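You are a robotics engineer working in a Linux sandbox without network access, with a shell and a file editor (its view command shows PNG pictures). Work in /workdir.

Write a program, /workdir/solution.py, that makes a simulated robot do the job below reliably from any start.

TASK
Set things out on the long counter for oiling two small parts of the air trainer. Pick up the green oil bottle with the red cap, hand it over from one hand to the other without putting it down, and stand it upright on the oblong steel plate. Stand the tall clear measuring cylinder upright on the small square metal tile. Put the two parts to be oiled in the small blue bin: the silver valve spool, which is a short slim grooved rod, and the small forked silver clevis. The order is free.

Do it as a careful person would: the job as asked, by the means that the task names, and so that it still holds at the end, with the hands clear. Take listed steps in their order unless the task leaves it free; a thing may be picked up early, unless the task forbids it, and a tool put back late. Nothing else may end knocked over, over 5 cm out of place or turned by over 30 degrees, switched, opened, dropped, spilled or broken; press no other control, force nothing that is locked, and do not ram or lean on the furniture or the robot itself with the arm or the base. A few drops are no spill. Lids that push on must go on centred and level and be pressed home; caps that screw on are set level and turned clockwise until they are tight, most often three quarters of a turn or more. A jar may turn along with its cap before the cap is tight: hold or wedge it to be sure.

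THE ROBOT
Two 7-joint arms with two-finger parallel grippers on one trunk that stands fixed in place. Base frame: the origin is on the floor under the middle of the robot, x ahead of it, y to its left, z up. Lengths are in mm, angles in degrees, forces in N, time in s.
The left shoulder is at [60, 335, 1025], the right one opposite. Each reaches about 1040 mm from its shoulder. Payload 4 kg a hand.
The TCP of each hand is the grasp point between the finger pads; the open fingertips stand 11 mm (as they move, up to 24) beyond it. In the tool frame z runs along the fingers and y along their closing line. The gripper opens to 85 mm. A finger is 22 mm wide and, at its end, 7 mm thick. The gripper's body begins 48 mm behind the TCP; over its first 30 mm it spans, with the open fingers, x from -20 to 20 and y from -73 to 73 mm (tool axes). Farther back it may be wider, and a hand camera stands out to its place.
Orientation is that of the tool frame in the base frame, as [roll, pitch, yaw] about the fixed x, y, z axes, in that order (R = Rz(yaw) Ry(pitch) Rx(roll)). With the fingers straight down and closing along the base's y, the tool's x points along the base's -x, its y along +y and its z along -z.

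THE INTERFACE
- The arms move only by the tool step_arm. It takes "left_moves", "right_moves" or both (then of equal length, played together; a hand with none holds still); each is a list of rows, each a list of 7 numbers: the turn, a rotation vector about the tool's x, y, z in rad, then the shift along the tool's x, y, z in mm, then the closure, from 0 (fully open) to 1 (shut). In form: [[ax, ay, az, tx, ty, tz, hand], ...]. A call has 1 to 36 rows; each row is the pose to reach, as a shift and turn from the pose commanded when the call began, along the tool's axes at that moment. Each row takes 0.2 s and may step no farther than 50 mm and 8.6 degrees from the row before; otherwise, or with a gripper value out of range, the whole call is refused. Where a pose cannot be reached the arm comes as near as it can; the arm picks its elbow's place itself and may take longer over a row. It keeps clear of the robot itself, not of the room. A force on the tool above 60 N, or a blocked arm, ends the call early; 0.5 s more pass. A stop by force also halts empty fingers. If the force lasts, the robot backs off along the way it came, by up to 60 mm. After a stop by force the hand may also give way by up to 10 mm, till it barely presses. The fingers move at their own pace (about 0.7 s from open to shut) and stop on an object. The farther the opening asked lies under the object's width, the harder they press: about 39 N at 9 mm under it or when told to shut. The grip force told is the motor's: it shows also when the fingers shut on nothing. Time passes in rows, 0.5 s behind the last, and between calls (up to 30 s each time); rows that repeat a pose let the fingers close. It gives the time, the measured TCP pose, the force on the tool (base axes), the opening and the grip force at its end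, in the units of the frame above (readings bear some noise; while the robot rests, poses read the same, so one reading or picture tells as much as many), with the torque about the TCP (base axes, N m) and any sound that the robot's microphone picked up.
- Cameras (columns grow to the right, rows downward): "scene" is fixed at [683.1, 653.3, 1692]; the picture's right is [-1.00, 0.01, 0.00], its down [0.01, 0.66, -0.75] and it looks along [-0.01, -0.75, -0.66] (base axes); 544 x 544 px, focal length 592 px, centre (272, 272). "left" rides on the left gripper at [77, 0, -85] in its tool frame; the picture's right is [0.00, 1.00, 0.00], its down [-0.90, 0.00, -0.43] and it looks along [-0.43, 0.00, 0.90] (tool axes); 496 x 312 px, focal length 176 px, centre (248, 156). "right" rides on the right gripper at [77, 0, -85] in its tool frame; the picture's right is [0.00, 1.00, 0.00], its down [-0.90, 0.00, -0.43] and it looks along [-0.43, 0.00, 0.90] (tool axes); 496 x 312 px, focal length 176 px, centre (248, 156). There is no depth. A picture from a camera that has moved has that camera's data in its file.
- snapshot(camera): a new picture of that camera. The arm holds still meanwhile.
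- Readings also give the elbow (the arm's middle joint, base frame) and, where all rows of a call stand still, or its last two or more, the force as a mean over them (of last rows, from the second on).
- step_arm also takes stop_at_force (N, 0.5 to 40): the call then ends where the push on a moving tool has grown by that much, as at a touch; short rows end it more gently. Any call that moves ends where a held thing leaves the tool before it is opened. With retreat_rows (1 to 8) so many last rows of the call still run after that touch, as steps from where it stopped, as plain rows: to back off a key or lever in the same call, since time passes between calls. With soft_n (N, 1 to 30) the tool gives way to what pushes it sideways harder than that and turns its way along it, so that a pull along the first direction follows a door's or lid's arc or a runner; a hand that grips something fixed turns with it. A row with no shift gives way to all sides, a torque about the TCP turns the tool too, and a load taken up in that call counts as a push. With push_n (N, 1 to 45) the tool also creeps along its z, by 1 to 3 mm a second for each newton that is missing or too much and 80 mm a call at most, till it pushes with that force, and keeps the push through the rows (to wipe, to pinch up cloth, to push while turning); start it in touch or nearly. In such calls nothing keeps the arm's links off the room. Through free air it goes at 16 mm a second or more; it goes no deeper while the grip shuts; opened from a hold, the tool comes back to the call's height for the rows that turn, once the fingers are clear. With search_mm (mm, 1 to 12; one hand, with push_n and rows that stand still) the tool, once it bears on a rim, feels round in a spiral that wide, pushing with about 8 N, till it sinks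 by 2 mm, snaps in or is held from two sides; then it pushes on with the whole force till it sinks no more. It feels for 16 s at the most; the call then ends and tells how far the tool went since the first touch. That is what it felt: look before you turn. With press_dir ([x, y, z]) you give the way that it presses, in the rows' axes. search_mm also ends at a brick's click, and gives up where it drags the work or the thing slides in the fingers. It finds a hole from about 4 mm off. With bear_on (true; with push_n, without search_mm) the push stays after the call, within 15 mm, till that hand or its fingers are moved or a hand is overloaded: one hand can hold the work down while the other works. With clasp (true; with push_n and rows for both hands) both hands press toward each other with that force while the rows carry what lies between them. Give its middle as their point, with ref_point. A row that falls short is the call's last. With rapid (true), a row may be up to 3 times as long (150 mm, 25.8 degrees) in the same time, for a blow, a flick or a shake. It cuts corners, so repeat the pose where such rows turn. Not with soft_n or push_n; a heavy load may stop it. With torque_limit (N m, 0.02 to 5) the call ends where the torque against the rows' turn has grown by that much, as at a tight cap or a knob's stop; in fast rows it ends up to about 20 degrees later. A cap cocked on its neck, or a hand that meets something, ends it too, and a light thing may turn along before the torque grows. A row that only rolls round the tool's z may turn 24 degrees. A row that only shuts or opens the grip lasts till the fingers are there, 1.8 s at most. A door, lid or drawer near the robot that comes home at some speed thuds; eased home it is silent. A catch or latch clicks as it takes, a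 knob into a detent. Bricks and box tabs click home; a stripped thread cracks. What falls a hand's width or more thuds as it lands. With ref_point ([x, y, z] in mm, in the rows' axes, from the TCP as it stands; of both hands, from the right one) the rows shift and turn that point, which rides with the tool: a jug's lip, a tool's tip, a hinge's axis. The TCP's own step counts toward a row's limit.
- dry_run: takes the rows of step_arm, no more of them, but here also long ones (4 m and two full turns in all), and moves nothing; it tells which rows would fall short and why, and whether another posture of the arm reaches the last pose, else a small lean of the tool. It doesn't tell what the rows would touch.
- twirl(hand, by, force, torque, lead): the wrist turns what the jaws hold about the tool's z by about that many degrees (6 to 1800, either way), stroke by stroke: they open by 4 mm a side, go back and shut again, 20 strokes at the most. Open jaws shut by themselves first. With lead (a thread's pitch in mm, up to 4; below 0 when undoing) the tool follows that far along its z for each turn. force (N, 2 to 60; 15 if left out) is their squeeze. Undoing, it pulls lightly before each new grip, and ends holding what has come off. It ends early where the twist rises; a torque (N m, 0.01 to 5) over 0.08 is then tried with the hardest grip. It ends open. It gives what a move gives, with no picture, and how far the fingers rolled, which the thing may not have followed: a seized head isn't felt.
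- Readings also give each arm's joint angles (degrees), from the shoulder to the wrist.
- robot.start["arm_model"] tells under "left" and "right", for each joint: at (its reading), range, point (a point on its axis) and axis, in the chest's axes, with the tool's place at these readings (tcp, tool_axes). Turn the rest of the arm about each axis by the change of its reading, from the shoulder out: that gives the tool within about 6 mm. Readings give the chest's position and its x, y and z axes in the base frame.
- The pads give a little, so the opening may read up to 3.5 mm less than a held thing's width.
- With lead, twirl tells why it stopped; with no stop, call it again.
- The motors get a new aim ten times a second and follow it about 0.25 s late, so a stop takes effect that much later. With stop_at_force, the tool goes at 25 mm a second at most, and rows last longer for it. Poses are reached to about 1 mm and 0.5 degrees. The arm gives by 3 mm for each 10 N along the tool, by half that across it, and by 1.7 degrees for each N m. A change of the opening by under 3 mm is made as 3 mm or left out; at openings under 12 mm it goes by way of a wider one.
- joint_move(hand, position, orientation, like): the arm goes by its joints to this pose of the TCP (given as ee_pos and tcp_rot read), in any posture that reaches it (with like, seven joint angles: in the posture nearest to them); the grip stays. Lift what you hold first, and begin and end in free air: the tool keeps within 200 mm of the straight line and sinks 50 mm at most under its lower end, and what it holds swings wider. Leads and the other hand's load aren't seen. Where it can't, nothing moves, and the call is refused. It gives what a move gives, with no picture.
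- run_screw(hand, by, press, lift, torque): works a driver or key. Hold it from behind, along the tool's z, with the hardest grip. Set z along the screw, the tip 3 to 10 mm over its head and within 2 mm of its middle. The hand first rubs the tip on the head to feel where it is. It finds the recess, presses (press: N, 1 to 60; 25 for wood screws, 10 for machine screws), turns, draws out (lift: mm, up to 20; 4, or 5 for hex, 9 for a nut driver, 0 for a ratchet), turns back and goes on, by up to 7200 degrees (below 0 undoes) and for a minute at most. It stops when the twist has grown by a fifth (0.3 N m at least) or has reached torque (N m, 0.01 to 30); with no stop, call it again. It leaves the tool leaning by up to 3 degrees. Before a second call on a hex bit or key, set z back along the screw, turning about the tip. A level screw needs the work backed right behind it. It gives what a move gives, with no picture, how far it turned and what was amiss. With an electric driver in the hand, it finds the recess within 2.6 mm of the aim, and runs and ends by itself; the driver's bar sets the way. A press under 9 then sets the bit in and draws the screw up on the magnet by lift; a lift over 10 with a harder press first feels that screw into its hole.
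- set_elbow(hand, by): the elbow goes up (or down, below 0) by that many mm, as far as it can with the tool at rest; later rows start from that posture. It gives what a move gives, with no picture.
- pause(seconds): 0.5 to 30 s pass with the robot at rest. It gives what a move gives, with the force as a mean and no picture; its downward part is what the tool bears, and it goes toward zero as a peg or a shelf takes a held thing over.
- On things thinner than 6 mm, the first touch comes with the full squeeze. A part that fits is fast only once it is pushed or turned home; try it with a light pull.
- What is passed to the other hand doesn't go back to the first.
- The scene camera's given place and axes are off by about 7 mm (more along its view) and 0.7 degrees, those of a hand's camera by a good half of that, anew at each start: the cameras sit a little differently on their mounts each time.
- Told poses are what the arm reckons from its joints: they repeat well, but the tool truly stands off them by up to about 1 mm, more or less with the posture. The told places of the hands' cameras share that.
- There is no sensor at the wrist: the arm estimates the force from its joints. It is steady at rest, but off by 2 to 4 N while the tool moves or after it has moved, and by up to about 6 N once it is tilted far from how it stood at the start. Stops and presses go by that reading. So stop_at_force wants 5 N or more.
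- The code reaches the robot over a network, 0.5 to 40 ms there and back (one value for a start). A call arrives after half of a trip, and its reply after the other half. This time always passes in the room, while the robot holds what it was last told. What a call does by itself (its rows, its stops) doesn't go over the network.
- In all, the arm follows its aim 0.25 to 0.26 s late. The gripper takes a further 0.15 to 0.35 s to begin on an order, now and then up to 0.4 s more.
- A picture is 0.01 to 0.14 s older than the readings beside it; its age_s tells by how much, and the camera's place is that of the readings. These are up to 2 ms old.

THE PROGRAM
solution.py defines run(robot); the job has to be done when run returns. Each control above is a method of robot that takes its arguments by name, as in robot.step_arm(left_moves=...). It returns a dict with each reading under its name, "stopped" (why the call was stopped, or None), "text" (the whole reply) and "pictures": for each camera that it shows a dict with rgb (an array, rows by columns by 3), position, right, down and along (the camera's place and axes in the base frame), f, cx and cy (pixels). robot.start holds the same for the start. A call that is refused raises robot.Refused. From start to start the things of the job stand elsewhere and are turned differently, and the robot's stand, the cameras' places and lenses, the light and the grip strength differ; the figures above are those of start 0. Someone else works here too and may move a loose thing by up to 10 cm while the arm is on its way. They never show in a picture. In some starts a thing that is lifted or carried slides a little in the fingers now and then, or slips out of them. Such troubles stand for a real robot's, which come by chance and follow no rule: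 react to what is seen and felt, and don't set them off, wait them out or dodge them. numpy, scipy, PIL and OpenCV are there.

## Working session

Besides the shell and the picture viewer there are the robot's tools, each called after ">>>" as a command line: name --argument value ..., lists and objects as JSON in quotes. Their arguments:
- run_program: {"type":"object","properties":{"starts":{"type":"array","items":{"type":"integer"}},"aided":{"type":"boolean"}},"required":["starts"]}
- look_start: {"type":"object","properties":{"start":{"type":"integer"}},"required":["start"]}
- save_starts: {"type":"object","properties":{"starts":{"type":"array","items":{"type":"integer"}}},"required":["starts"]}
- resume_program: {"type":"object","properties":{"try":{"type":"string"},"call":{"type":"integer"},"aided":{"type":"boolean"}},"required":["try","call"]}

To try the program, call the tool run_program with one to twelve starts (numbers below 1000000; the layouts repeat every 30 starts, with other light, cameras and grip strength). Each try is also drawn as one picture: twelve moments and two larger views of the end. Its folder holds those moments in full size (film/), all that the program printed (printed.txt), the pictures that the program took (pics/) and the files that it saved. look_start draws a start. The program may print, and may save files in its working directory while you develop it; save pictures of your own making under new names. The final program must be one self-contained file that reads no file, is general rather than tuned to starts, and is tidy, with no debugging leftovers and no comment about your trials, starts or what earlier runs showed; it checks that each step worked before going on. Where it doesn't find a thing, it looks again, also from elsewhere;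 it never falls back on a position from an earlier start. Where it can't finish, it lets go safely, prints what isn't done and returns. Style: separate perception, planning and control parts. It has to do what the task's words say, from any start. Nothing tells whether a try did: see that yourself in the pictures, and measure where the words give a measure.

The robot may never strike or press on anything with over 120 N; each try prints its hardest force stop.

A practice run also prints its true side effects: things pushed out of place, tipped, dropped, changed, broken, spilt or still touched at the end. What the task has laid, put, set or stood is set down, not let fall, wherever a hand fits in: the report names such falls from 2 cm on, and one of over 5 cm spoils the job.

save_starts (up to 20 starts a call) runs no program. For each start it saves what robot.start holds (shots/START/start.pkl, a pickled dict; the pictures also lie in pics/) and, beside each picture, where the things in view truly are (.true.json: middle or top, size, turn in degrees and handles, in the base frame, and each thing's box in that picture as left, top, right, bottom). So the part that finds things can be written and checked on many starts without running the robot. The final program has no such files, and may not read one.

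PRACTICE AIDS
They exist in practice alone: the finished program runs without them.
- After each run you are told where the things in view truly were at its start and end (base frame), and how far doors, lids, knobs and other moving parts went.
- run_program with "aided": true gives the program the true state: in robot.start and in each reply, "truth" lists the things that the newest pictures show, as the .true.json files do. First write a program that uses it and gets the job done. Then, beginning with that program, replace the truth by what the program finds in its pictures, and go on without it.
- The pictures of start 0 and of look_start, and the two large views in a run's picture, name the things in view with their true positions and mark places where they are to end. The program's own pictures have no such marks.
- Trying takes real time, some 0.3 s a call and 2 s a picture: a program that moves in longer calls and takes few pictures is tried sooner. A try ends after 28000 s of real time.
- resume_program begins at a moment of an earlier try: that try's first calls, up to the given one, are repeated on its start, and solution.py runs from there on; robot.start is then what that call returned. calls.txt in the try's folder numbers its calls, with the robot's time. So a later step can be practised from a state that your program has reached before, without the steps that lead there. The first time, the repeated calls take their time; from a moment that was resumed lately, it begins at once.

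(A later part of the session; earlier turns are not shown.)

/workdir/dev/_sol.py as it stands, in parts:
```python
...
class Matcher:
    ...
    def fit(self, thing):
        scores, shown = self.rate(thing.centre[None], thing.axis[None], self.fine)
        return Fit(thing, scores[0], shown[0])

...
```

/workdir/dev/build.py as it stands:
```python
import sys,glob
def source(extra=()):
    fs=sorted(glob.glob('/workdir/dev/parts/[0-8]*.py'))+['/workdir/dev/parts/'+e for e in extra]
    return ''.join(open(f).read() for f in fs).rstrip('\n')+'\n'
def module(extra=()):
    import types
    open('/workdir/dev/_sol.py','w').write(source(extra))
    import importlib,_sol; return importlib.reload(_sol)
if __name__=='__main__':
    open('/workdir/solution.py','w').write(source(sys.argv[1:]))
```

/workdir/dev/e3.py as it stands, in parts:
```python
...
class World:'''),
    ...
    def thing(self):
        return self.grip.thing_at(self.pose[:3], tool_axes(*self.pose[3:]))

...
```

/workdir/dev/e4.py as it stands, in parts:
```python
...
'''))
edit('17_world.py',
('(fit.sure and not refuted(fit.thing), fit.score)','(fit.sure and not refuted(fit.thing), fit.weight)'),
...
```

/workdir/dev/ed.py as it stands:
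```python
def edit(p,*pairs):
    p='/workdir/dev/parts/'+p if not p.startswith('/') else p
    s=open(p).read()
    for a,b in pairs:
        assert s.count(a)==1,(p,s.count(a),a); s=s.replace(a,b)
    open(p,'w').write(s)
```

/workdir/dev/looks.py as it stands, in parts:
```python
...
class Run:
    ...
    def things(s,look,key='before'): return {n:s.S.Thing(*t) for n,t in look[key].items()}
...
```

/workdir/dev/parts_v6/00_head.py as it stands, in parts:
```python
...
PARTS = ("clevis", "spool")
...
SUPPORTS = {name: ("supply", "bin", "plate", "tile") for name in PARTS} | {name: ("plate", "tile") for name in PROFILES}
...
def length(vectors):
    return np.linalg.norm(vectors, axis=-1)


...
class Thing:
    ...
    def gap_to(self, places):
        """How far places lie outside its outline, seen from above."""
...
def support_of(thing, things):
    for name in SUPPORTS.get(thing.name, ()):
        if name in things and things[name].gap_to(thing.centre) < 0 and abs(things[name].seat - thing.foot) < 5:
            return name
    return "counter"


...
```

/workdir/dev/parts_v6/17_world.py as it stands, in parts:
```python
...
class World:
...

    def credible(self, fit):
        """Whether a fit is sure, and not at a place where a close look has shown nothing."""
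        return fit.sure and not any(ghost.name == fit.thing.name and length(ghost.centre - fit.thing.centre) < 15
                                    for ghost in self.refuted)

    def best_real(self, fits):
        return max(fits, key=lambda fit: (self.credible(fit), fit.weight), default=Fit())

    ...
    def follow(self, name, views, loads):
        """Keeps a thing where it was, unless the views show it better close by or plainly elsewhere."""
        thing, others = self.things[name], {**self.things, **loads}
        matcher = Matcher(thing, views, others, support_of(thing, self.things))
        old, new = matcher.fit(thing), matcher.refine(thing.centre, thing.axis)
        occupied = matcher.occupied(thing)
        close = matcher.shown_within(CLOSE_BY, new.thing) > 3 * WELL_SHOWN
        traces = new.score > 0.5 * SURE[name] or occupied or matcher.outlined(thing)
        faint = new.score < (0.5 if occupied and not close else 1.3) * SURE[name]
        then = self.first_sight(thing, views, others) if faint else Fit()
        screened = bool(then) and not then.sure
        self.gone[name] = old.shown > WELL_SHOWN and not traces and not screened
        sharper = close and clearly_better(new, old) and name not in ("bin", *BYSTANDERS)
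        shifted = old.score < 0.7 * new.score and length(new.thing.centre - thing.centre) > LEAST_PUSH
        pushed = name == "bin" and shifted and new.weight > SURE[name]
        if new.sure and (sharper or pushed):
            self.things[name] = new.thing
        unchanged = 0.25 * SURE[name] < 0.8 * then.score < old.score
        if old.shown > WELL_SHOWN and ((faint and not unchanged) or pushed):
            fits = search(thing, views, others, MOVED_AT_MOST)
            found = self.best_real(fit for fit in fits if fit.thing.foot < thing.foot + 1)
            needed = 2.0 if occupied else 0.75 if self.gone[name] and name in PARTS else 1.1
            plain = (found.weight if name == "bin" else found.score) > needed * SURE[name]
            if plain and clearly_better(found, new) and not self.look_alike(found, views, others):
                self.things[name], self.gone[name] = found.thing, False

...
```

View /workdir/dev/m0.png

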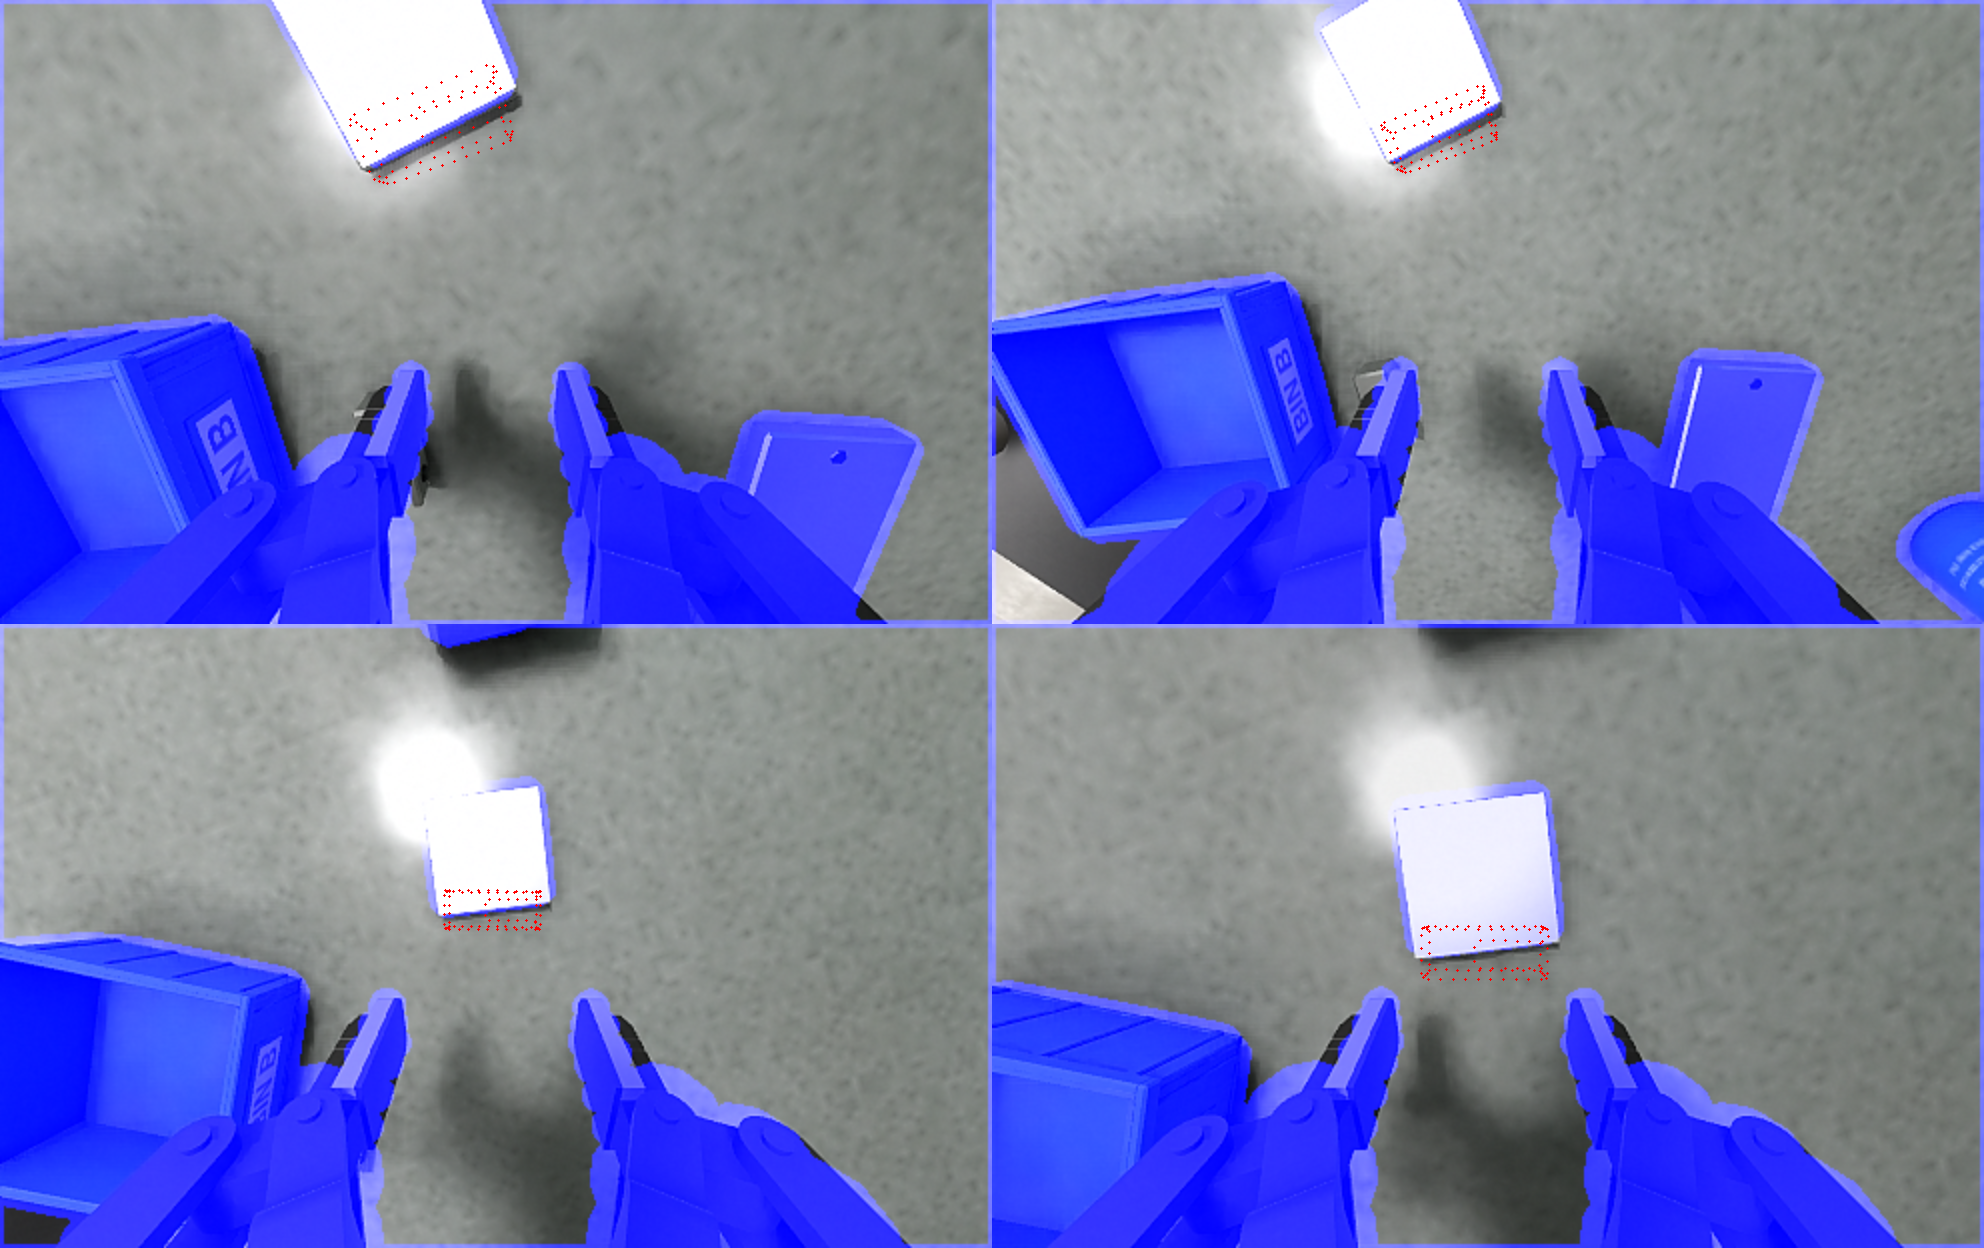

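```bash
cd /workdir/dev; export OMP_NUM_THREADS=1 OPENBLAS_NUM_THREADS=1; python3 - <<'E'
from ed import edit
edit('17_world.py',
('''    def credible(self, fit):
        """Whether a fit is sure, and not at a place where a close look has shown nothing."""
        return fit.sure and not any(ghost.name == fit.thing.name and length(ghost.centre - fit.thing.centre) < 15
                                    for ghost in self.refuted)
''','''    def embedded(self, thing):
        """Whether a part on the counter would lie partly within something that it could rest on."""
        blocks = [self.things[name] for name in SUPPORTS.get(thing.name, ()) if name in self.things]
        on_counter = thing.name in PARTS and support_of(thing, self.things) == "counter"
        return on_counter and any(block.gap_to(thing.centre) < 0.2 * min(thing.size) for block in blocks)

    def credible(self, fit):
        """Whether a fit is sure, has room, and is not at a place where a close look has shown nothing."""
        ghosts = (ghost for ghost in self.refuted if ghost.name == fit.thing.name)
        return (fit.sure and not self.embedded(fit.thing)
                and all(length(ghost.centre - fit.thing.centre) > 15 for ghost in ghosts))
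''') if False else
('''    def credible(self, fit):
        """Whether a fit is sure, and not at a place where a close look has shown nothing."""
        return fit.sure and not any(ghost.name == fit.thing.name and length(ghost.centre - fit.thing.centre) < 15
                                    for ghost in self.refuted)
''','''    def embedded(self, thing):
        """Whether a part on the counter would lie partly within something that it could rest on."""
        if thing.name not in PARTS or support_of(thing, self.things) != "counter":
            return False
        blocks = (self.things[name] for name in SUPPORTS[thing.name] if name in self.things)
        return any(block.gap_to(thing.centre) < 0.2 * min(thing.size) for block in blocks)

    def credible(self, fit):
        """Whether a fit is sure, has room, and is not at a place where a close look has shown nothing."""
        return fit.sure and not self.embedded(fit.thing) and not any(
            ghost.name == fit.thing.name and length(ghost.centre - fit.thing.centre) < 15 for ghost in self.refuted)
'''),
('''            found = self.best_real(fit for fit in fits if fit.thing.foot < thing.foot + 1)
''','''            found = self.best_real(fit for fit in fits
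                                   if fit.thing.foot < thing.foot + 1 and not self.embedded(fit.thing))
'''))
E
sed -n '/^def support_of/,/^def trainer/p' parts/00_head.py; python3 t_623.py; python3 mk_jumps.py | head -1; python3 t_replay3.py | awk '{ if ($(NF-6)!=$(NF-2) || $(NF-4)!=$NF) print }'
```

```text
def support_of(thing, things):
    for name in SUPPORTS.get(thing.name, ()):
        if name in things and things[name].gap_to(thing.centre) < 0 and abs(things[name].seat - thing.foot) < 5:
            return name
    return "counter"


def trainer_side(things):
102 clevis [575.9  83.9 910. ] False tile [686.9 199.1 904.5] 76.09595716581248 [687.2 202.  904.5] 76.09595716581248 ghost [678.2 169.6 910. ] -20.99997121426291 False
 [0.40 157 o0.23 w0.81 a0.06] [0.00 0 o0.00 w0.20 a0.20] [0.40 157 o0.23 w0.81 a0.06] [0.00 0 o0.00 w0.20 a0.20]
106 clevis [678.2 169.6 910. ] False tile [687.2 202.  904.5] 76.09595716581248 [687.2 202.  904.5] 76.09595716581248 ghost [678.2 169.6 910. ] -20.99997121426291 False
 [0.35 105 o0.22 w0.76 a0.06] [0.00 0 o0.00 w0.20 a0.20] [0.35 105 o0.22 w0.76 a0.06] [0.00 0 o0.00 w0.20 a0.20]
111 clevis [678.2 169.6 910. ] False tile [687.2 202.  904.5] 76.09595716581248 [687.2 202.  904.5] 76.09595716581248 ghost [678.2 169.6 910. ] -20.99997121426291 False
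 [0.01 52 o0.01 w0.50 a0.14] [0.00 0 o0.00 w0.20 a0.20] [0.01 52 o0.01 w0.50 a0.14] [0.00 0 o0.00 w0.20 a0.20]
115 clevis [678.2 169.6 910. ] False tile [687.2 202.  904.5] 76.09595716581248 [687.2 202.  904.5] 76.09595716581248 ghost [678.2 169.6 910. ] -20.99997121426291 False
 [-0.01 60 o-0.03 w0.31 a0.20] [0.00 0 o0.00 w0.20 a0.20] [-0.01 60 o-0.03 w0.31 a0.20] [0.00 0 o0.00 w0.20 a0.20]
real found Counter({'clevis': 34, 'tile': 13, 'spool': 12, 'bottle': 12, 'plate': 5, 'valve': 5, 'bin': 5, 'supply': 4})
('008_start4', 193, 'supply', 15, 22, 32, ['clevis'])  ERR TypeError("Grip.__init__() missing 1 required posi ERR TypeError("Grip.__init__() missing 1 required posi
('008_start8', 384, 'clevis', 143, 142, 1, ['spool'])  ERR TypeError("Grip.__init__() missing 1 required posi ERR TypeError("Grip.__init__() missing 1 required posi
('011_start6', 127, 'spool', 21, 19, 3, [])  ERR KeyError('scene') ERR KeyError('scene')
('016_start19', 287, 'plate', 57, 109, 152, ['cylinder'])  old 152 gone 0 new 109 gone 1
('016_start19', 291, 'plate', 89, 152, 63, ['cylinder'])  old 79 gone 0 new 152 gone 1
('019_start39', 207, 'valve', 16, 12, 5, ['bottle'])  old 5 gone 0 new 12 gone 0
('026_start100', 79, 'bin', 16, 18, 3, [])  ERR KeyError('scene') ERR KeyError('scene')
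('056_start602', 182, 'plate', 127, 0, 128, ['bottle'])  old 128 gone 0 new 0 gone 0
('056_start602', 205, 'plate', 37, 134, 104, [])  old 104 gone 0 new 134 gone 1
```

```bash
cd /workdir; cmp solution.py dev/final_v6.py && echo same_as_v6; wc -l solution.py; diff -r dev/parts dev/parts_v6
```

```text
same_as_v6
2221 solution.py
diff -r dev/parts/17_world.py dev/parts_v6/17_world.py
69,75d68
<     def embedded(self, thing):
<         """Whether a part on the counter would lie partly within something that it could rest on."""
<         if thing.name not in PARTS or support_of(thing, self.things) != "counter":
<             return False
<         blocks = (self.things[name] for name in SUPPORTS[thing.name] if name in self.things)
<         return any(block.gap_to(thing.centre) < 0.2 * min(thing.size) for block in blocks)
< 
77,79c70,72
<         """Whether a fit is sure, has room, and is not at a place where a close look has shown nothing."""
<         return fit.sure and not self.embedded(fit.thing) and not any(
<             ghost.name == fit.thing.name and length(ghost.centre - fit.thing.centre) < 15 for ghost in self.refuted)
---
>         """Whether a fit is sure, and not at a place where a close look has shown nothing."""
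>         return fit.sure and not any(ghost.name == fit.thing.name and length(ghost.centre - fit.thing.centre) < 15
>                                     for ghost in self.refuted)
138,139c131
<             found = self.best_real(fit for fit in fits
<                                    if fit.thing.foot < thing.foot + 1 and not self.embedded(fit.thing))
---
>             found = self.best_real(fit for fit in fits if fit.thing.foot < thing.foot + 1)
```

```bash
cd /workdir/dev; export OMP_NUM_THREADS=1 OPENBLAS_NUM_THREADS=1; python3 build.py; python3 lint.py; cp ../solution.py final_v7.py; rm -rf parts_v7; cp -r parts parts_v7; wc -l ../solution.py; grep -n "truth" ../solution.py | head
```

```text
2230 lines
unused def run
long function grasp 39
undefined set()
0 triple blanks
['# The things and the robot', 'SIZES = {  # in the order in which they are looked for, the plainest first', 'PROFILES = {  # (height, radius) of the two vessels', "# Perception: pictures and the cameras' true places", "# Perception: the things' outlines", '# Perception: finding things', '# Perception: keeping track of the things', '# Planning: the arms', "ARM_WEIGHTS = (18.2, 20.4, 11.1)  # the arm's weight as shared out to its elbow, wrist and TCP", '# Planning: free space and paths', "OVER_RIM = 2.0  # a part skims the bin's rim, so that it can't fall far into the bin", "FURNITURE = [(-10, 0, 0, 0, 0, 60, 0, 2000), (1100, -1330, 0, 500, 500, 0, 0, 2000)]  # the trunk, the counter's end", '# Planning: grips and the order of the work', "PART_GRIPS = (  # the fingers' play, shifts, gaps and leeway: roomy grips first, then those for tight places", '# Ways to take and to leave things', '# Whole transfers', '# The order', '# Control: the arms', '# Control: the job', '# Looking', '# Moving', '# Skills',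 '# The whole']
2229 ../solution.py
```

>>> run_program --starts '[270,271,272,273,274,275,276,277,278,279]' --aided false

```text
start 270: the program ran to its end; ended at 331 s after 310 calls; force stops 0; side effects: none; picture: runs/060_start270/film.png
truly, at the start (base frame, mm): air tool oil can middle [477.0, -425.0, 985.0], turned 146.0 degrees; steel slide plate middle [858.0, -147.0, 906.0], turned -132.0 degrees; measuring cylinder middle [646.0, -442.0, 985.0], turned 151.0 degrees; polished metal tile middle [902.0, 62.0, 904.0], turned -130.0 degrees; valve spool middle [827.0, 270.0, 983.0], turned -90.0 degrees; bin blue top [473.0, 41.0, 903.0], turned 14.0 degrees; rod clevis middle [540.0, -170.0, 910.0], turned -34.0 degrees; parts bin middle [473.0, 41.0, 925.0], turned 14.0 degrees
truly, at the end (base frame, mm): air tool oil can middle [857.0, -146.0, 997.0], turned 113.0 degrees; steel slide plate middle [858.0, -147.0, 906.0], turned -132.0 degrees; measuring cylinder middle [901.0, 62.0, 994.0], turned 164.0 degrees; polished metal tile middle [902.0, 62.0, 904.0], turned -130.0 degrees; valve spool middle [431.0, 31.0, 911.0], turned -77.0 degrees; bin blue top [473.0, 41.0, 903.0], turned 14.0 degrees; rod clevis middle [489.0, 40.0, 913.0], turned -31.0 degrees; relay box stop button middle [703.0, 475.0, 1108.0], slid to -0.0 (shut 0.0, open 5.0); relay box start button middle [703.0, 530.0, 1108.0], slid to -0.0 (shut 0.0, open 5.0); relay box power switch middle [709.0, 610.0, 1148.0], turned to 0.0 degrees (shut 0.0, open 90.0)
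truly, parts that move: counter reset button slides from 0 (shut) to 5 (open) mm: -0 at the start, -0 to -0 on the way, -0 at the end; relay box stop button slides from 0 (shut) to 5 (open) mm: -0 at the start, -0 to -0 on the way, -0 at the end; relay box start button slides from 0 (shut) to 5 (open) mm: -0 at the start, -0 to -0 on the way, -0 at the end; relay box power switch turns from 0 (shut) to 90 (open) degrees: 0 at the start, 0 to 0 on the way, 0 at the end; fourth cupboard right door turns from 0 (shut) to 100 (open) degrees: 0 at the start, 0 to 0 on the way, 0 at the end; fourth cupboard left door turns from 0 (shut) to 100 (open) degrees: 0 at the start, 0 to 0 on the way, 0 at the end

start 271: the program ran to its end; ended at 339 s after 325 calls; force stops 0; side effects: none; picture: runs/060_start271/film.png
truly, at the start (base frame, mm): air tool oil can middle [774.0, -285.0, 985.0], turned -71.0 degrees; steel slide plate middle [883.0, -119.0, 906.0], turned 22.0 degrees; measuring cylinder middle [606.0, 44.0, 985.0], turned 35.0 degrees; polished metal tile middle [856.0, 67.0, 904.0], turned 80.0 degrees; valve spool middle [879.0, 320.0, 983.0], turned -90.0 degrees; rod clevis middle [607.0, -262.0, 910.0], turned -138.0 degrees; parts bin middle [719.0, 206.0, 925.0], turned -86.0 degrees
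truly, at the end (base frame, mm): air tool oil can middle [880.0, -118.0, 997.0], turned -143.0 degrees; steel slide plate middle [883.0, -119.0, 906.0], turned 22.0 degrees; measuring cylinder middle [855.0, 67.0, 994.0], turned 34.0 degrees; polished metal tile middle [856.0, 67.0, 904.0], turned 80.0 degrees; valve spool middle [710.0, 212.0, 911.0], turned -129.0 degrees; bin blue top [719.0, 206.0, 903.0], turned -86.0 degrees; rod clevis middle [731.0, 194.0, 913.0], turned -132.0 degrees; counter reset button middle [703.0, 470.0, 1108.0], slid to -0.0 (shut 0.0, open 5.0); relay box stop button middle [703.0, 525.0, 1108.0], slid to -0.0 (shut 0.0, open 5.0); relay box start button middle [703.0, 580.0, 1108.0], slid to -0.0 (shut 0.0, open 5.0)
truly, parts that move: counter reset button slides from 0 (shut) to 5 (open) mm: -0 at the start, -0 to -0 on the way, -0 at the end; relay box stop button slides from 0 (shut) to 5 (open) mm: -0 at the start, -0 to -0 on the way, -0 at the end; relay box start button slides from 0 (shut) to 5 (open) mm: -0 at the start, -0 to -0 on the way, -0 at the end; relay box power switch turns from 0 (shut) to 90 (open) degrees: 0 at the start, 0 to 0 on the way, 0 at the end; fourth cupboard right door turns from 0 (shut) to 100 (open) degrees: 0 at the start, 0 to 0 on the way, 0 at the end; air trainer valve lever turns from -28 (shut) to 28 (open) degrees: -28 at the start, -28 to -28 on the way, -28 at the end

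start 272: the program ran to its end; ended at 413 s after 372 calls; force stops 0; side effects: none; picture: runs/060_start272/film.png
truly, at the start (base frame, mm): air tool oil can middle [857.0, -612.0, 985.0], turned 74.0 degrees; steel slide plate middle [945.0, -418.0, 906.0], turned 38.0 degrees; measuring cylinder middle [736.0, -249.0, 985.0], turned 36.0 degrees; polished metal tile middle [835.0, -234.0, 904.0], turned 58.0 degrees; valve spool middle [902.0, 270.0, 983.0], turned -90.0 degrees; bin blue top [649.0, 178.0, 903.0], turned 100.0 degrees; rod clevis middle [584.0, -104.0, 910.0], turned -122.0 degrees; parts bin middle [649.0, 178.0, 925.0], turned 100.0 degrees
truly, at the end (base frame, mm): air tool oil can middle [946.0, -421.0, 997.0], turned -58.0 degrees; steel slide plate middle [945.0, -418.0, 906.0], turned 38.0 degrees; measuring cylinder middle [835.0, -233.0, 994.0], turned 36.0 degrees; polished metal tile middle [835.0, -234.0, 904.0], turned 58.0 degrees; valve spool middle [645.0, 179.0, 911.0], turned -125.0 degrees; bin blue top [649.0, 178.0, 903.0], turned 100.0 degrees; rod clevis middle [662.0, 167.0, 913.0], turned -125.0 degrees
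truly, parts that move: counter reset button slides from 0 (shut) to 5 (open) mm: -0 at the start, -0 to -0 on the way, -0 at the end; shock absorber rod slides from 0 (shut) to 23 (open) mm: -0 at the start, -0 to -0 on the way, -0 at the end; relay box power switch turns from 0 (shut) to 90 (open) degrees: 0 at the start, 0 to 0 on the way, 0 at the end; air trainer valve lever turns from -28 (shut) to 28 (open) degrees: -28 at the start, -28 to -28 on the way, -28 at the end; fourth cupboard left door turns from 0 (shut) to 100 (open) degrees: 0 at the start, 0 to 0 on the way, 0 at the end

start 273: the program ran to its end; ended at 337 s after 301 calls; force stops 0; side effects: none; picture: runs/060_start273/film.png
truly, at the start (base frame, mm): air tool oil can middle [494.0, -510.0, 985.0], turned 101.0 degrees; steel slide plate middle [736.0, -282.0, 906.0], turned -66.0 degrees; measuring cylinder middle [694.0, -413.0, 985.0], turned 49.0 degrees; polished metal tile middle [871.0, -58.0, 904.0], turned -85.0 degrees; valve spool middle [780.0, 189.0, 983.0], turned -90.0 degrees; bin blue top [592.0, 115.0, 903.0], turned 20.0 degrees; rod clevis middle [543.0, -280.0, 910.0], turned -36.0 degrees; parts bin middle [592.0, 115.0, 925.0], turned 20.0 degrees; power supply box middle [776.0, 190.0, 937.0], turned -98.0 degrees
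truly, at the end (base frame, mm): air tool oil can middle [734.0, -282.0, 997.0], turned 38.0 degrees; steel slide plate middle [736.0, -282.0, 906.0], turned -66.0 degrees; measuring cylinder middle [872.0, -58.0, 994.0], turned 53.0 degrees; polished metal tile middle [871.0, -58.0, 904.0], turned -85.0 degrees; valve spool middle [557.0, 100.0, 911.0], turned -70.0 degrees; bin blue top [592.0, 115.0, 903.0], turned 20.0 degrees; rod clevis middle [609.0, 114.0, 913.0], turned -25.0 degrees; counter reset button middle [703.0, 470.0, 1108.0], slid to -0.0 (shut 0.0, open 5.0); relay box stop button middle [703.0, 525.0, 1108.0], slid to -0.0 (shut 0.0, open 5.0); relay box start button middle [703.0, 580.0, 1108.0], slid to -0.0 (shut 0.0, open 5.0)
truly, parts that move: counter reset button slides from 0 (shut) to 5 (open) mm: -0 at the start, -0 to -0 on the way, -0 at the end; relay box stop button slides from 0 (shut) to 5 (open) mm: -0 at the start, -0 to -0 on the way, -0 at the end; relay box start button slides from 0 (shut) to 5 (open) mm: -0 at the start, -0 to -0 on the way, -0 at the end; shock absorber rod slides from 0 (shut) to 23 (open) mm: -0 at the start, -0 to -0 on the way, -0 at the end; fourth cupboard right door turns from 0 (shut) to 100 (open) degrees: 0 at the start, 0 to 0 on the way, 0 at the end

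start 274: the program ran to its end; ended at 328 s after 299 calls; force stops 0; side effects: none; picture: runs/060_start274/film.png
truly, at the start (base frame, mm): air tool oil can middle [563.0, -516.0, 985.0], turned 12.0 degrees; steel slide plate middle [765.0, -349.0, 906.0], turned 123.0 degrees; measuring cylinder middle [508.0, -18.0, 985.0], turned 150.0 degrees; polished metal tile middle [880.0, -7.0, 904.0], turned -112.0 degrees; valve spool middle [860.0, 320.0, 983.0], turned -90.0 degrees; bin blue top [639.0, 173.0, 903.0], turned 126.0 degrees; rod clevis middle [775.0, 78.0, 910.0], turned -100.0 degrees; parts bin middle [639.0, 173.0, 925.0], turned 126.0 degrees
truly, at the end (base frame, mm): air tool oil can middle [762.0, -352.0, 997.0], turned 23.0 degrees; steel slide plate middle [765.0, -349.0, 906.0], turned 122.0 degrees; measuring cylinder middle [881.0, -7.0, 994.0], turned 173.0 degrees; polished metal tile middle [880.0, -7.0, 904.0], turned -112.0 degrees; valve spool middle [628.0, 174.0, 911.0], turned -99.0 degrees; bin blue top [639.0, 173.0, 903.0], turned 126.0 degrees; rod clevis middle [655.0, 169.0, 913.0], turned -99.0 degrees; counter reset button middle [703.0, 470.0, 1108.0], slid to -0.0 (shut 0.0, open 5.0); relay box stop button middle [703.0, 525.0, 1108.0], slid to -0.0 (shut 0.0, open 5.0); relay box start button middle [703.0, 580.0, 1108.0], slid to -0.0 (shut 0.0, open 5.0)
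truly, parts that move: counter reset button slides from 0 (shut) to 5 (open) mm: -0 at the start, -0 to -0 on the way, -0 at the end; relay box stop button slides from 0 (shut) to 5 (open) mm: -0 at the start, -0 to -0 on the way, -0 at the end; relay box start button slides from 0 (shut) to 5 (open) mm: -0 at the start, -0 to -0 on the way, -0 at the end; air trainer valve lever turns from -28 (shut) to 28 (open) degrees: -28 at the start, -28 to -28 on the way, -28 at the end

start 275: the program ran to its end; ended at 804 s after 640 calls; force stops 0; side effects: none; picture: runs/060_start275/film.png
truly, at the start (base frame, mm): air tool oil can middle [481.0, -211.0, 985.0], turned 128.0 degrees; steel slide plate middle [821.0, -142.0, 906.0], turned -23.0 degrees; measuring cylinder middle [640.0, -366.0, 985.0], turned 56.0 degrees; polished metal tile middle [832.0, 184.0, 904.0], turned -128.0 degrees; valve spool middle [832.0, 370.0, 983.0], turned -90.0 degrees; bin blue top [620.0, 130.0, 903.0], turned 175.0 degrees; rod clevis middle [463.0, 76.0, 910.0], turned -169.0 degrees; parts bin middle [620.0, 130.0, 925.0], turned 175.0 degrees
truly, at the end (base frame, mm): air tool oil can middle [823.0, -144.0, 997.0], turned 65.0 degrees; steel slide plate middle [821.0, -142.0, 906.0], turned -23.0 degrees; measuring cylinder middle [831.0, 184.0, 994.0], turned 73.0 degrees; polished metal tile middle [832.0, 184.0, 904.0], turned -128.0 degrees; valve spool middle [629.0, 84.0, 911.0], turned -1.0 degrees; bin blue top [629.0, 130.0, 903.0], turned 178.0 degrees; rod clevis middle [634.0, 144.0, 913.0], turned -136.0 degrees; counter reset button middle [703.0, 520.0, 1108.0], slid to -0.0 (shut 0.0, open 5.0); relay box stop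 button middle [703.0, 575.0, 1108.0], slid to -0.0 (shut 0.0, open 5.0); relay box start button middle [703.0, 630.0, 1108.0], slid to -0.0 (shut 0.0, open 5.0)
truly, parts that move: counter reset button slides from 0 (shut) to 5 (open) mm: -0 at the start, -0 to -0 on the way, -0 at the end; relay box stop button slides from 0 (shut) to 5 (open) mm: -0 at the start, -0 to -0 on the way, -0 at the end; relay box start button slides from 0 (shut) to 5 (open) mm: -0 at the start, -0 to -0 on the way, -0 at the end; fourth cupboard left door turns from 0 (shut) to 100 (open) degrees: 0 at the start, 0 to 0 on the way, 0 at the end; relay box power switch turns from 0 (shut) to 90 (open) degrees: 0 at the start, 0 to 0 on the way, 0 at the end
Planning anew: the bin has moved, so the clevis may hang lower than reckoned.
Planning anew: the clevis isn't where it was.
Planning anew: the spool isn't where it was.
Planning anew: the spool isn't where it was.
Planning anew: the spool isn't seen from close by.
Planning anew: the left hand has no free way.
Planning anew: the left hand has no free way.
Planning anew: the left hand has no free way.
Planning anew: the left hand has no free way.
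Planning anew: the left hand has no free way.
Planning anew: the left hand has no free way.
Planning anew: the left hand has no free way.
Planning anew: the left hand has no free way.
Planning anew: the left hand has no free way.
Planning anew: the left hand has no free way.
Planning anew: the left hand has no free way.
Planning anew: the left hand has no free way.
Planning anew: the left hand has no free way.
Planning anew: the left hand has no free way.
Planning anew: the left hand has no free way.
Planning anew: the left hand has no free way.
Planning anew: the left hand has no free way.
Planning anew: the left hand has no free way.
Planning anew: the left hand has no free way.
Not done: the spool isn't known to be set out on or in the bin.

start 276: the program ran to its end; ended at 367 s after 328 calls; force stops 0; side effects: none; picture: runs/060_start276/film.png
truly, at the start (base frame, mm): air tool oil can middle [545.0, -572.0, 985.0], turned -22.0 degrees; steel slide plate middle [701.0, -252.0, 906.0], turned 170.0 degrees; measuring cylinder middle [475.0, -455.0, 985.0], turned 160.0 degrees; polished metal tile middle [867.0, -40.0, 904.0], turned -99.0 degrees; valve spool middle [780.0, 217.0, 983.0], turned -90.0 degrees; bin blue top [499.0, -129.0, 903.0], turned 101.0 degrees; rod clevis middle [468.0, -8.0, 910.0], turned -74.0 degrees; parts bin middle [499.0, -129.0, 925.0], turned 101.0 degrees
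truly, at the end (base frame, mm): air tool oil can middle [701.0, -250.0, 997.0], turned 171.0 degrees; steel slide plate middle [701.0, -252.0, 906.0], turned 170.0 degrees; measuring cylinder middle [867.0, -39.0, 994.0], turned -177.0 degrees; polished metal tile middle [867.0, -40.0, 904.0], turned -99.0 degrees; valve spool middle [510.0, -115.0, 911.0], turned 146.0 degrees; bin blue top [499.0, -129.0, 903.0], turned 101.0 degrees; rod clevis middle [489.0, -145.0, 913.0], turned -34.0 degrees; relay box stop button middle [703.0, 525.0, 1108.0], slid to -0.0 (shut 0.0, open 5.0); relay box start button middle [703.0, 580.0, 1108.0], slid to -0.0 (shut 0.0, open 5.0)
truly, parts that move: counter reset button slides from 0 (shut) to 5 (open) mm: -0 at the start, -0 to -0 on the way, -0 at the end; relay box stop button slides from 0 (shut) to 5 (open) mm: -0 at the start, -0 to -0 on the way, -0 at the end; relay box start button slides from 0 (shut) to 5 (open) mm: -0 at the start, -0 to -0 on the way, -0 at the end; fourth cupboard right door turns from 0 (shut) to 100 (open) degrees: 0 at the start, 0 to 0 on the way, 0 at the end

start 277: the program ran to its end; ended at 331 s after 289 calls; force stops 0; side effects: none; picture: runs/060_start277/film.png
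truly, at the start (base frame, mm): air tool oil can middle [710.0, -389.0, 985.0], turned 22.0 degrees; steel slide plate middle [699.0, -172.0, 906.0], turned 85.0 degrees; measuring cylinder middle [452.0, -401.0, 985.0], turned 15.0 degrees; polished metal tile middle [599.0, -185.0, 904.0], turned -87.0 degrees; valve spool middle [670.0, 320.0, 983.0], turned -90.0 degrees; bin blue top [476.0, -3.0, 903.0], turned -99.0 degrees; rod clevis middle [563.0, 104.0, 910.0], turned 53.0 degrees; parts bin middle [476.0, -3.0, 925.0], turned -99.0 degrees; power supply box middle [666.0, 320.0, 937.0], turned -98.0 degrees
truly, at the end (base frame, mm): air tool oil can middle [699.0, -172.0, 997.0], turned 102.0 degrees; steel slide plate middle [699.0, -172.0, 906.0], turned 85.0 degrees; measuring cylinder middle [599.0, -185.0, 994.0], turned 41.0 degrees; polished metal tile middle [599.0, -185.0, 904.0], turned -87.0 degrees; valve spool middle [491.0, -24.0, 911.0], turned -145.0 degrees; bin blue top [476.0, -3.0, 903.0], turned -99.0 degrees; rod clevis middle [470.0, 4.0, 913.0], turned 37.0 degrees; counter reset button middle [703.0, 470.0, 1108.0], slid to -0.0 (shut 0.0, open 5.0); relay box stop button middle [703.0, 525.0, 1108.0], slid to -0.0 (shut 0.0, open 5.0); relay box start button middle [703.0, 580.0, 1108.0], slid to -0.0 (shut 0.0, open 5.0); power supply box middle [666.0, 320.0, 937.0], turned -98.0 degrees; valve body middle [670.0, -480.0, 917.0], turned -90.0 degrees
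truly, parts that move: counter reset button slides from 0 (shut) to 5 (open) mm: -0 at the start, -0 to -0 on the way, -0 at the end; relay box stop button slides from 0 (shut) to 5 (open) mm: -0 at the start, -0 to -0 on the way, -0 at the end; relay box start button slides from 0 (shut) to 5 (open) mm: -0 at the start, -0 to -0 on the way, -0 at the end; fourth cupboard left door turns from 0 (shut) to 100 (open) degrees: 0 at the start, 0 to 0 on the way, 0 at the end

start 278: the program ran to its end; ended at 616 s after 575 calls; force stops 0; side effects: none; picture: runs/060_start278/film.png
truly, at the start (base frame, mm): air tool oil can middle [516.0, -622.0, 985.0], turned 129.0 degrees; steel slide plate middle [829.0, -177.0, 906.0], turned -115.0 degrees; measuring cylinder middle [720.0, -420.0, 985.0], turned 112.0 degrees; polished metal tile middle [685.0, -150.0, 904.0], turned 104.0 degrees; valve spool middle [830.0, 203.0, 983.0], turned -90.0 degrees; bin blue top [536.0, -64.0, 903.0], turned 87.0 degrees; rod clevis middle [758.0, -35.0, 910.0], turned -57.0 degrees; parts bin middle [536.0, -64.0, 925.0], turned 87.0 degrees
truly, at the end (base frame, mm): air tool oil can middle [830.0, -176.0, 997.0], turned -56.0 degrees; steel slide plate middle [829.0, -177.0, 906.0], turned -115.0 degrees; measuring cylinder middle [686.0, -149.0, 994.0], turned 138.0 degrees; polished metal tile middle [685.0, -150.0, 904.0], turned 104.0 degrees; valve spool middle [514.0, -61.0, 911.0], turned -138.0 degrees; bin blue top [526.0, -71.0, 903.0], turned 87.0 degrees; rod clevis middle [537.0, -88.0, 913.0], turned -139.0 degrees; counter reset button middle [753.0, 420.0, 1108.0], slid to -0.0 (shut 0.0, open 5.0)
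truly, parts that move: counter reset button slides from 0 (shut) to 5 (open) mm: -0 at the start, -0 to -0 on the way, -0 at the end; fifth cupboard left door turns from 0 (shut) to 100 (open) degrees: 0 at the start, 0 to 0 on the way, 0 at the end; relay box stop button slides from 0 (shut) to 5 (open) mm: -0 at the start, -0 to -0 on the way, -0 at the end; relay box start button slides from 0 (shut) to 5 (open) mm: -0 at the start, -0 to -0 on the way, -0 at the end; fourth cupboard left door turns from 0 (shut) to 100 (open) degrees: 0 at the start, 0 to 0 on the way, 0 at the end
Planning anew: the right hand has no hold of the clevis.
Planning anew: the right hand has no hold of the clevis.
Planning anew: the load has slid too far in the right hand.
Planning anew: the bin has moved, so the spool may hang lower than reckoned.
Planning anew: the left hand has no hold of the spool.

start 279: the program ran to its end; ended at 309 s after 283 calls; force stops 0; side effects: none; picture: runs/060_start279/film.png
truly, at the start (base frame, mm): air tool oil can middle [633.0, -407.0, 985.0], turned 45.0 degrees; steel slide plate middle [897.0, -154.0, 906.0], turned 149.0 degrees; measuring cylinder middle [503.0, -158.0, 985.0], turned 126.0 degrees; polished metal tile middle [636.0, -3.0, 904.0], turned -132.0 degrees; valve spool middle [707.0, 320.0, 983.0], turned -90.0 degrees; bin blue top [572.0, 153.0, 903.0], turned -96.0 degrees; rod clevis middle [540.0, -27.0, 910.0], turned 20.0 degrees; parts bin middle [572.0, 153.0, 925.0], turned -96.0 degrees
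truly, at the end (base frame, mm): air tool oil can middle [898.0, -153.0, 997.0], turned -15.0 degrees; steel slide plate middle [897.0, -154.0, 906.0], turned 149.0 degrees; measuring cylinder middle [637.0, -2.0, 994.0], turned 145.0 degrees; polished metal tile middle [636.0, -3.0, 904.0], turned -132.0 degrees; valve spool middle [569.0, 128.0, 911.0], turned -7.0 degrees; bin blue top [572.0, 153.0, 903.0], turned -96.0 degrees; rod clevis middle [578.0, 168.0, 913.0], turned 38.0 degrees; counter reset button middle [703.0, 470.0, 1108.0], slid to -0.0 (shut 0.0, open 5.0); relay box stop button middle [703.0, 525.0, 1108.0], slid to -0.0 (shut 0.0, open 5.0); relay box start button middle [703.0, 580.0, 1108.0], slid to -0.0 (shut 0.0, open 5.0); parts bin middle [572.0, 153.0, 925.0], turned -96.0 degrees
truly, parts that move: counter reset button slides from 0 (shut) to 5 (open) mm: -0 at the start, -0 to -0 on the way, -0 at the end; relay box stop button slides from 0 (shut) to 5 (open) mm: -0 at the start, -0 to -0 on the way, -0 at the end; relay box start button slides from 0 (shut) to 5 (open) mm: -0 at the start, -0 to -0 on the way, -0 at the end; fourth cupboard left door turns from 0 (shut) to 100 (open) degrees: 0 at the start, 0 to 0 on the way, 0 at the end; relay box power switch turns from 0 (shut) to 90 (open) degrees: 0 at the start, 0 to 0 on the way, 0 at the end; air trainer valve lever turns from -28 (shut) to 28 (open) degrees: -28 at the start, -28 to -28 on the way, -28 at the end
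```

View /workdir/runs/060_start275/film.png

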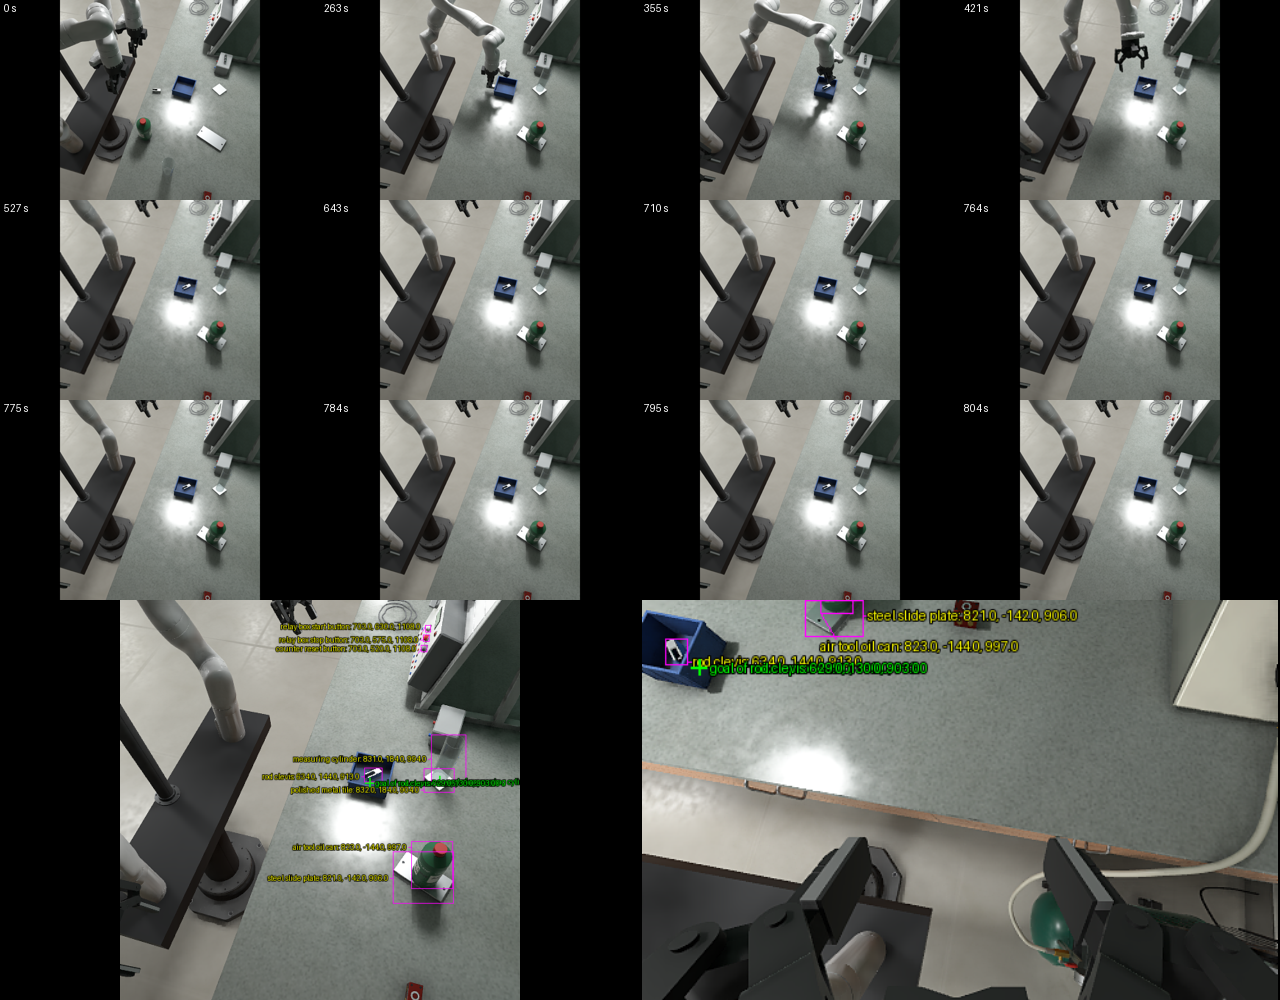

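```bash
cd /workdir; cat runs/060_start275/printed.txt | head -40; sed -n 1,80p dev/parts/00_head.py; ls runs/060_start275; wc -l runs/060_start275/calls.txt
```

```text
Planning anew: the bin has moved, so the clevis may hang lower than reckoned.
Planning anew: the clevis isn't where it was.
Planning anew: the spool isn't where it was.
Planning anew: the spool isn't where it was.
Planning anew: the spool isn't seen from close by.
Planning anew: the left hand has no free way.
Planning anew: the left hand has no free way.
Planning anew: the left hand has no free way.
Planning anew: the left hand has no free way.
Planning anew: the left hand has no free way.
Planning anew: the left hand has no free way.
Planning anew: the left hand has no free way.
Planning anew: the left hand has no free way.
Planning anew: the left hand has no free way.
Planning anew: the left hand has no free way.
Planning anew: the left hand has no free way.
Planning anew: the left hand has no free way.
Planning anew: the left hand has no free way.
Planning anew: the left hand has no free way.
Planning anew: the left hand has no free way.
Planning anew: the left hand has no free way.
Planning anew: the left hand has no free way.
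Planning anew: the left hand has no free way.
Planning anew: the left hand has no free way.
Not done: the spool isn't known to be set out on or in the bin.
"""Sets out the oil bottle, the measuring cylinder, the valve spool and the clevis.

Lengths are in mm and angles in degrees, in the base frame. A hand's pose is
[x, y, z, heading, pitch]: the fingers point along the heading, pitched below
the horizontal, and their closing line is level.
"""

from collections import namedtuple
from contextlib import suppress
from copy import copy
from dataclasses import dataclass, replace
from functools import cached_property
from itertools import combinations, permutations, product

import cv2
import numpy as np
from scipy.optimize import least_squares
from scipy.sparse.csgraph import dijkstra
from scipy.spatial.transform import Rotation

# --------------------------------------------------------------------------
# The things and the robot
# --------------------------------------------------------------------------

COUNTER = 900.0
WORK_AREA = ((404, 1080), (-780, 440))
TRAINER_FRONT = 580.0
TRAINER_GAP = 92.0
BIN_FLOOR = 3.0
BIN_INSIDE = 52.5
FULL_OPENING = 85.0
HANDS = ("left", "right")
OTHER = {"left": "right", "right": "left"}
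UP = np.array([0.0, 0.0, 1.0])

SIZES = {  # in the order in which they are looked for, the plainest first
    "bottle": (68, 68, 170),
    "bin": (120, 120, 50),
    "valve": (52, 36, 36),
    "supply": (126, 80, 75),
    "plate": (140, 70, 12),
    "tile": (64, 64, 9),
    "clevis": (51, 20, 20),
    "spool": (70, 16, 16),
    "cylinder": (50, 50, 170),
}
PROFILES = {  # (height, radius) of the two vessels
    "bottle": ((0, 34), (136, 34), (153, 14.3), (170, 14.3)),
    "cylinder": ((0, 22.7), (170, 25)),
}
PARTS = ("clevis", "spool")
WEIGHTS = {"bottle": 4.5, "cylinder": 1.5, "clevis": 1.0, "spool": 1.0}
GOALS = {"bottle": "plate", "cylinder": "tile", "clevis": "bin", "spool": "bin"}
SUPPORTS = {name: ("supply", "bin", "plate", "tile") for name in PARTS} | {name: ("plate", "tile") for name in PROFILES}


def level(heading):
    """The horizontal unit vector of a heading."""
    h = np.radians(heading)
    return np.stack([np.cos(h), np.sin(h), np.zeros_like(h)], -1)


def heading_of(vector):
    return np.degrees(np.arctan2(vector[..., 1], vector[..., 0]))


def wrap(angle, period=360.0):
    return (angle + period / 2) % period - period / 2


def length(vectors):
    return np.linalg.norm(vectors, axis=-1)


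def unit(vectors):
    return vectors / np.maximum(length(vectors), 1e-9)[..., None]


def grid(*ranges):
    return np.stack(np.meshgrid(*ranges, indexing="ij"), -1)
calls.txt
film
film.png
pics
printed.txt
solution.py
640 runs/060_start275/calls.txt
```

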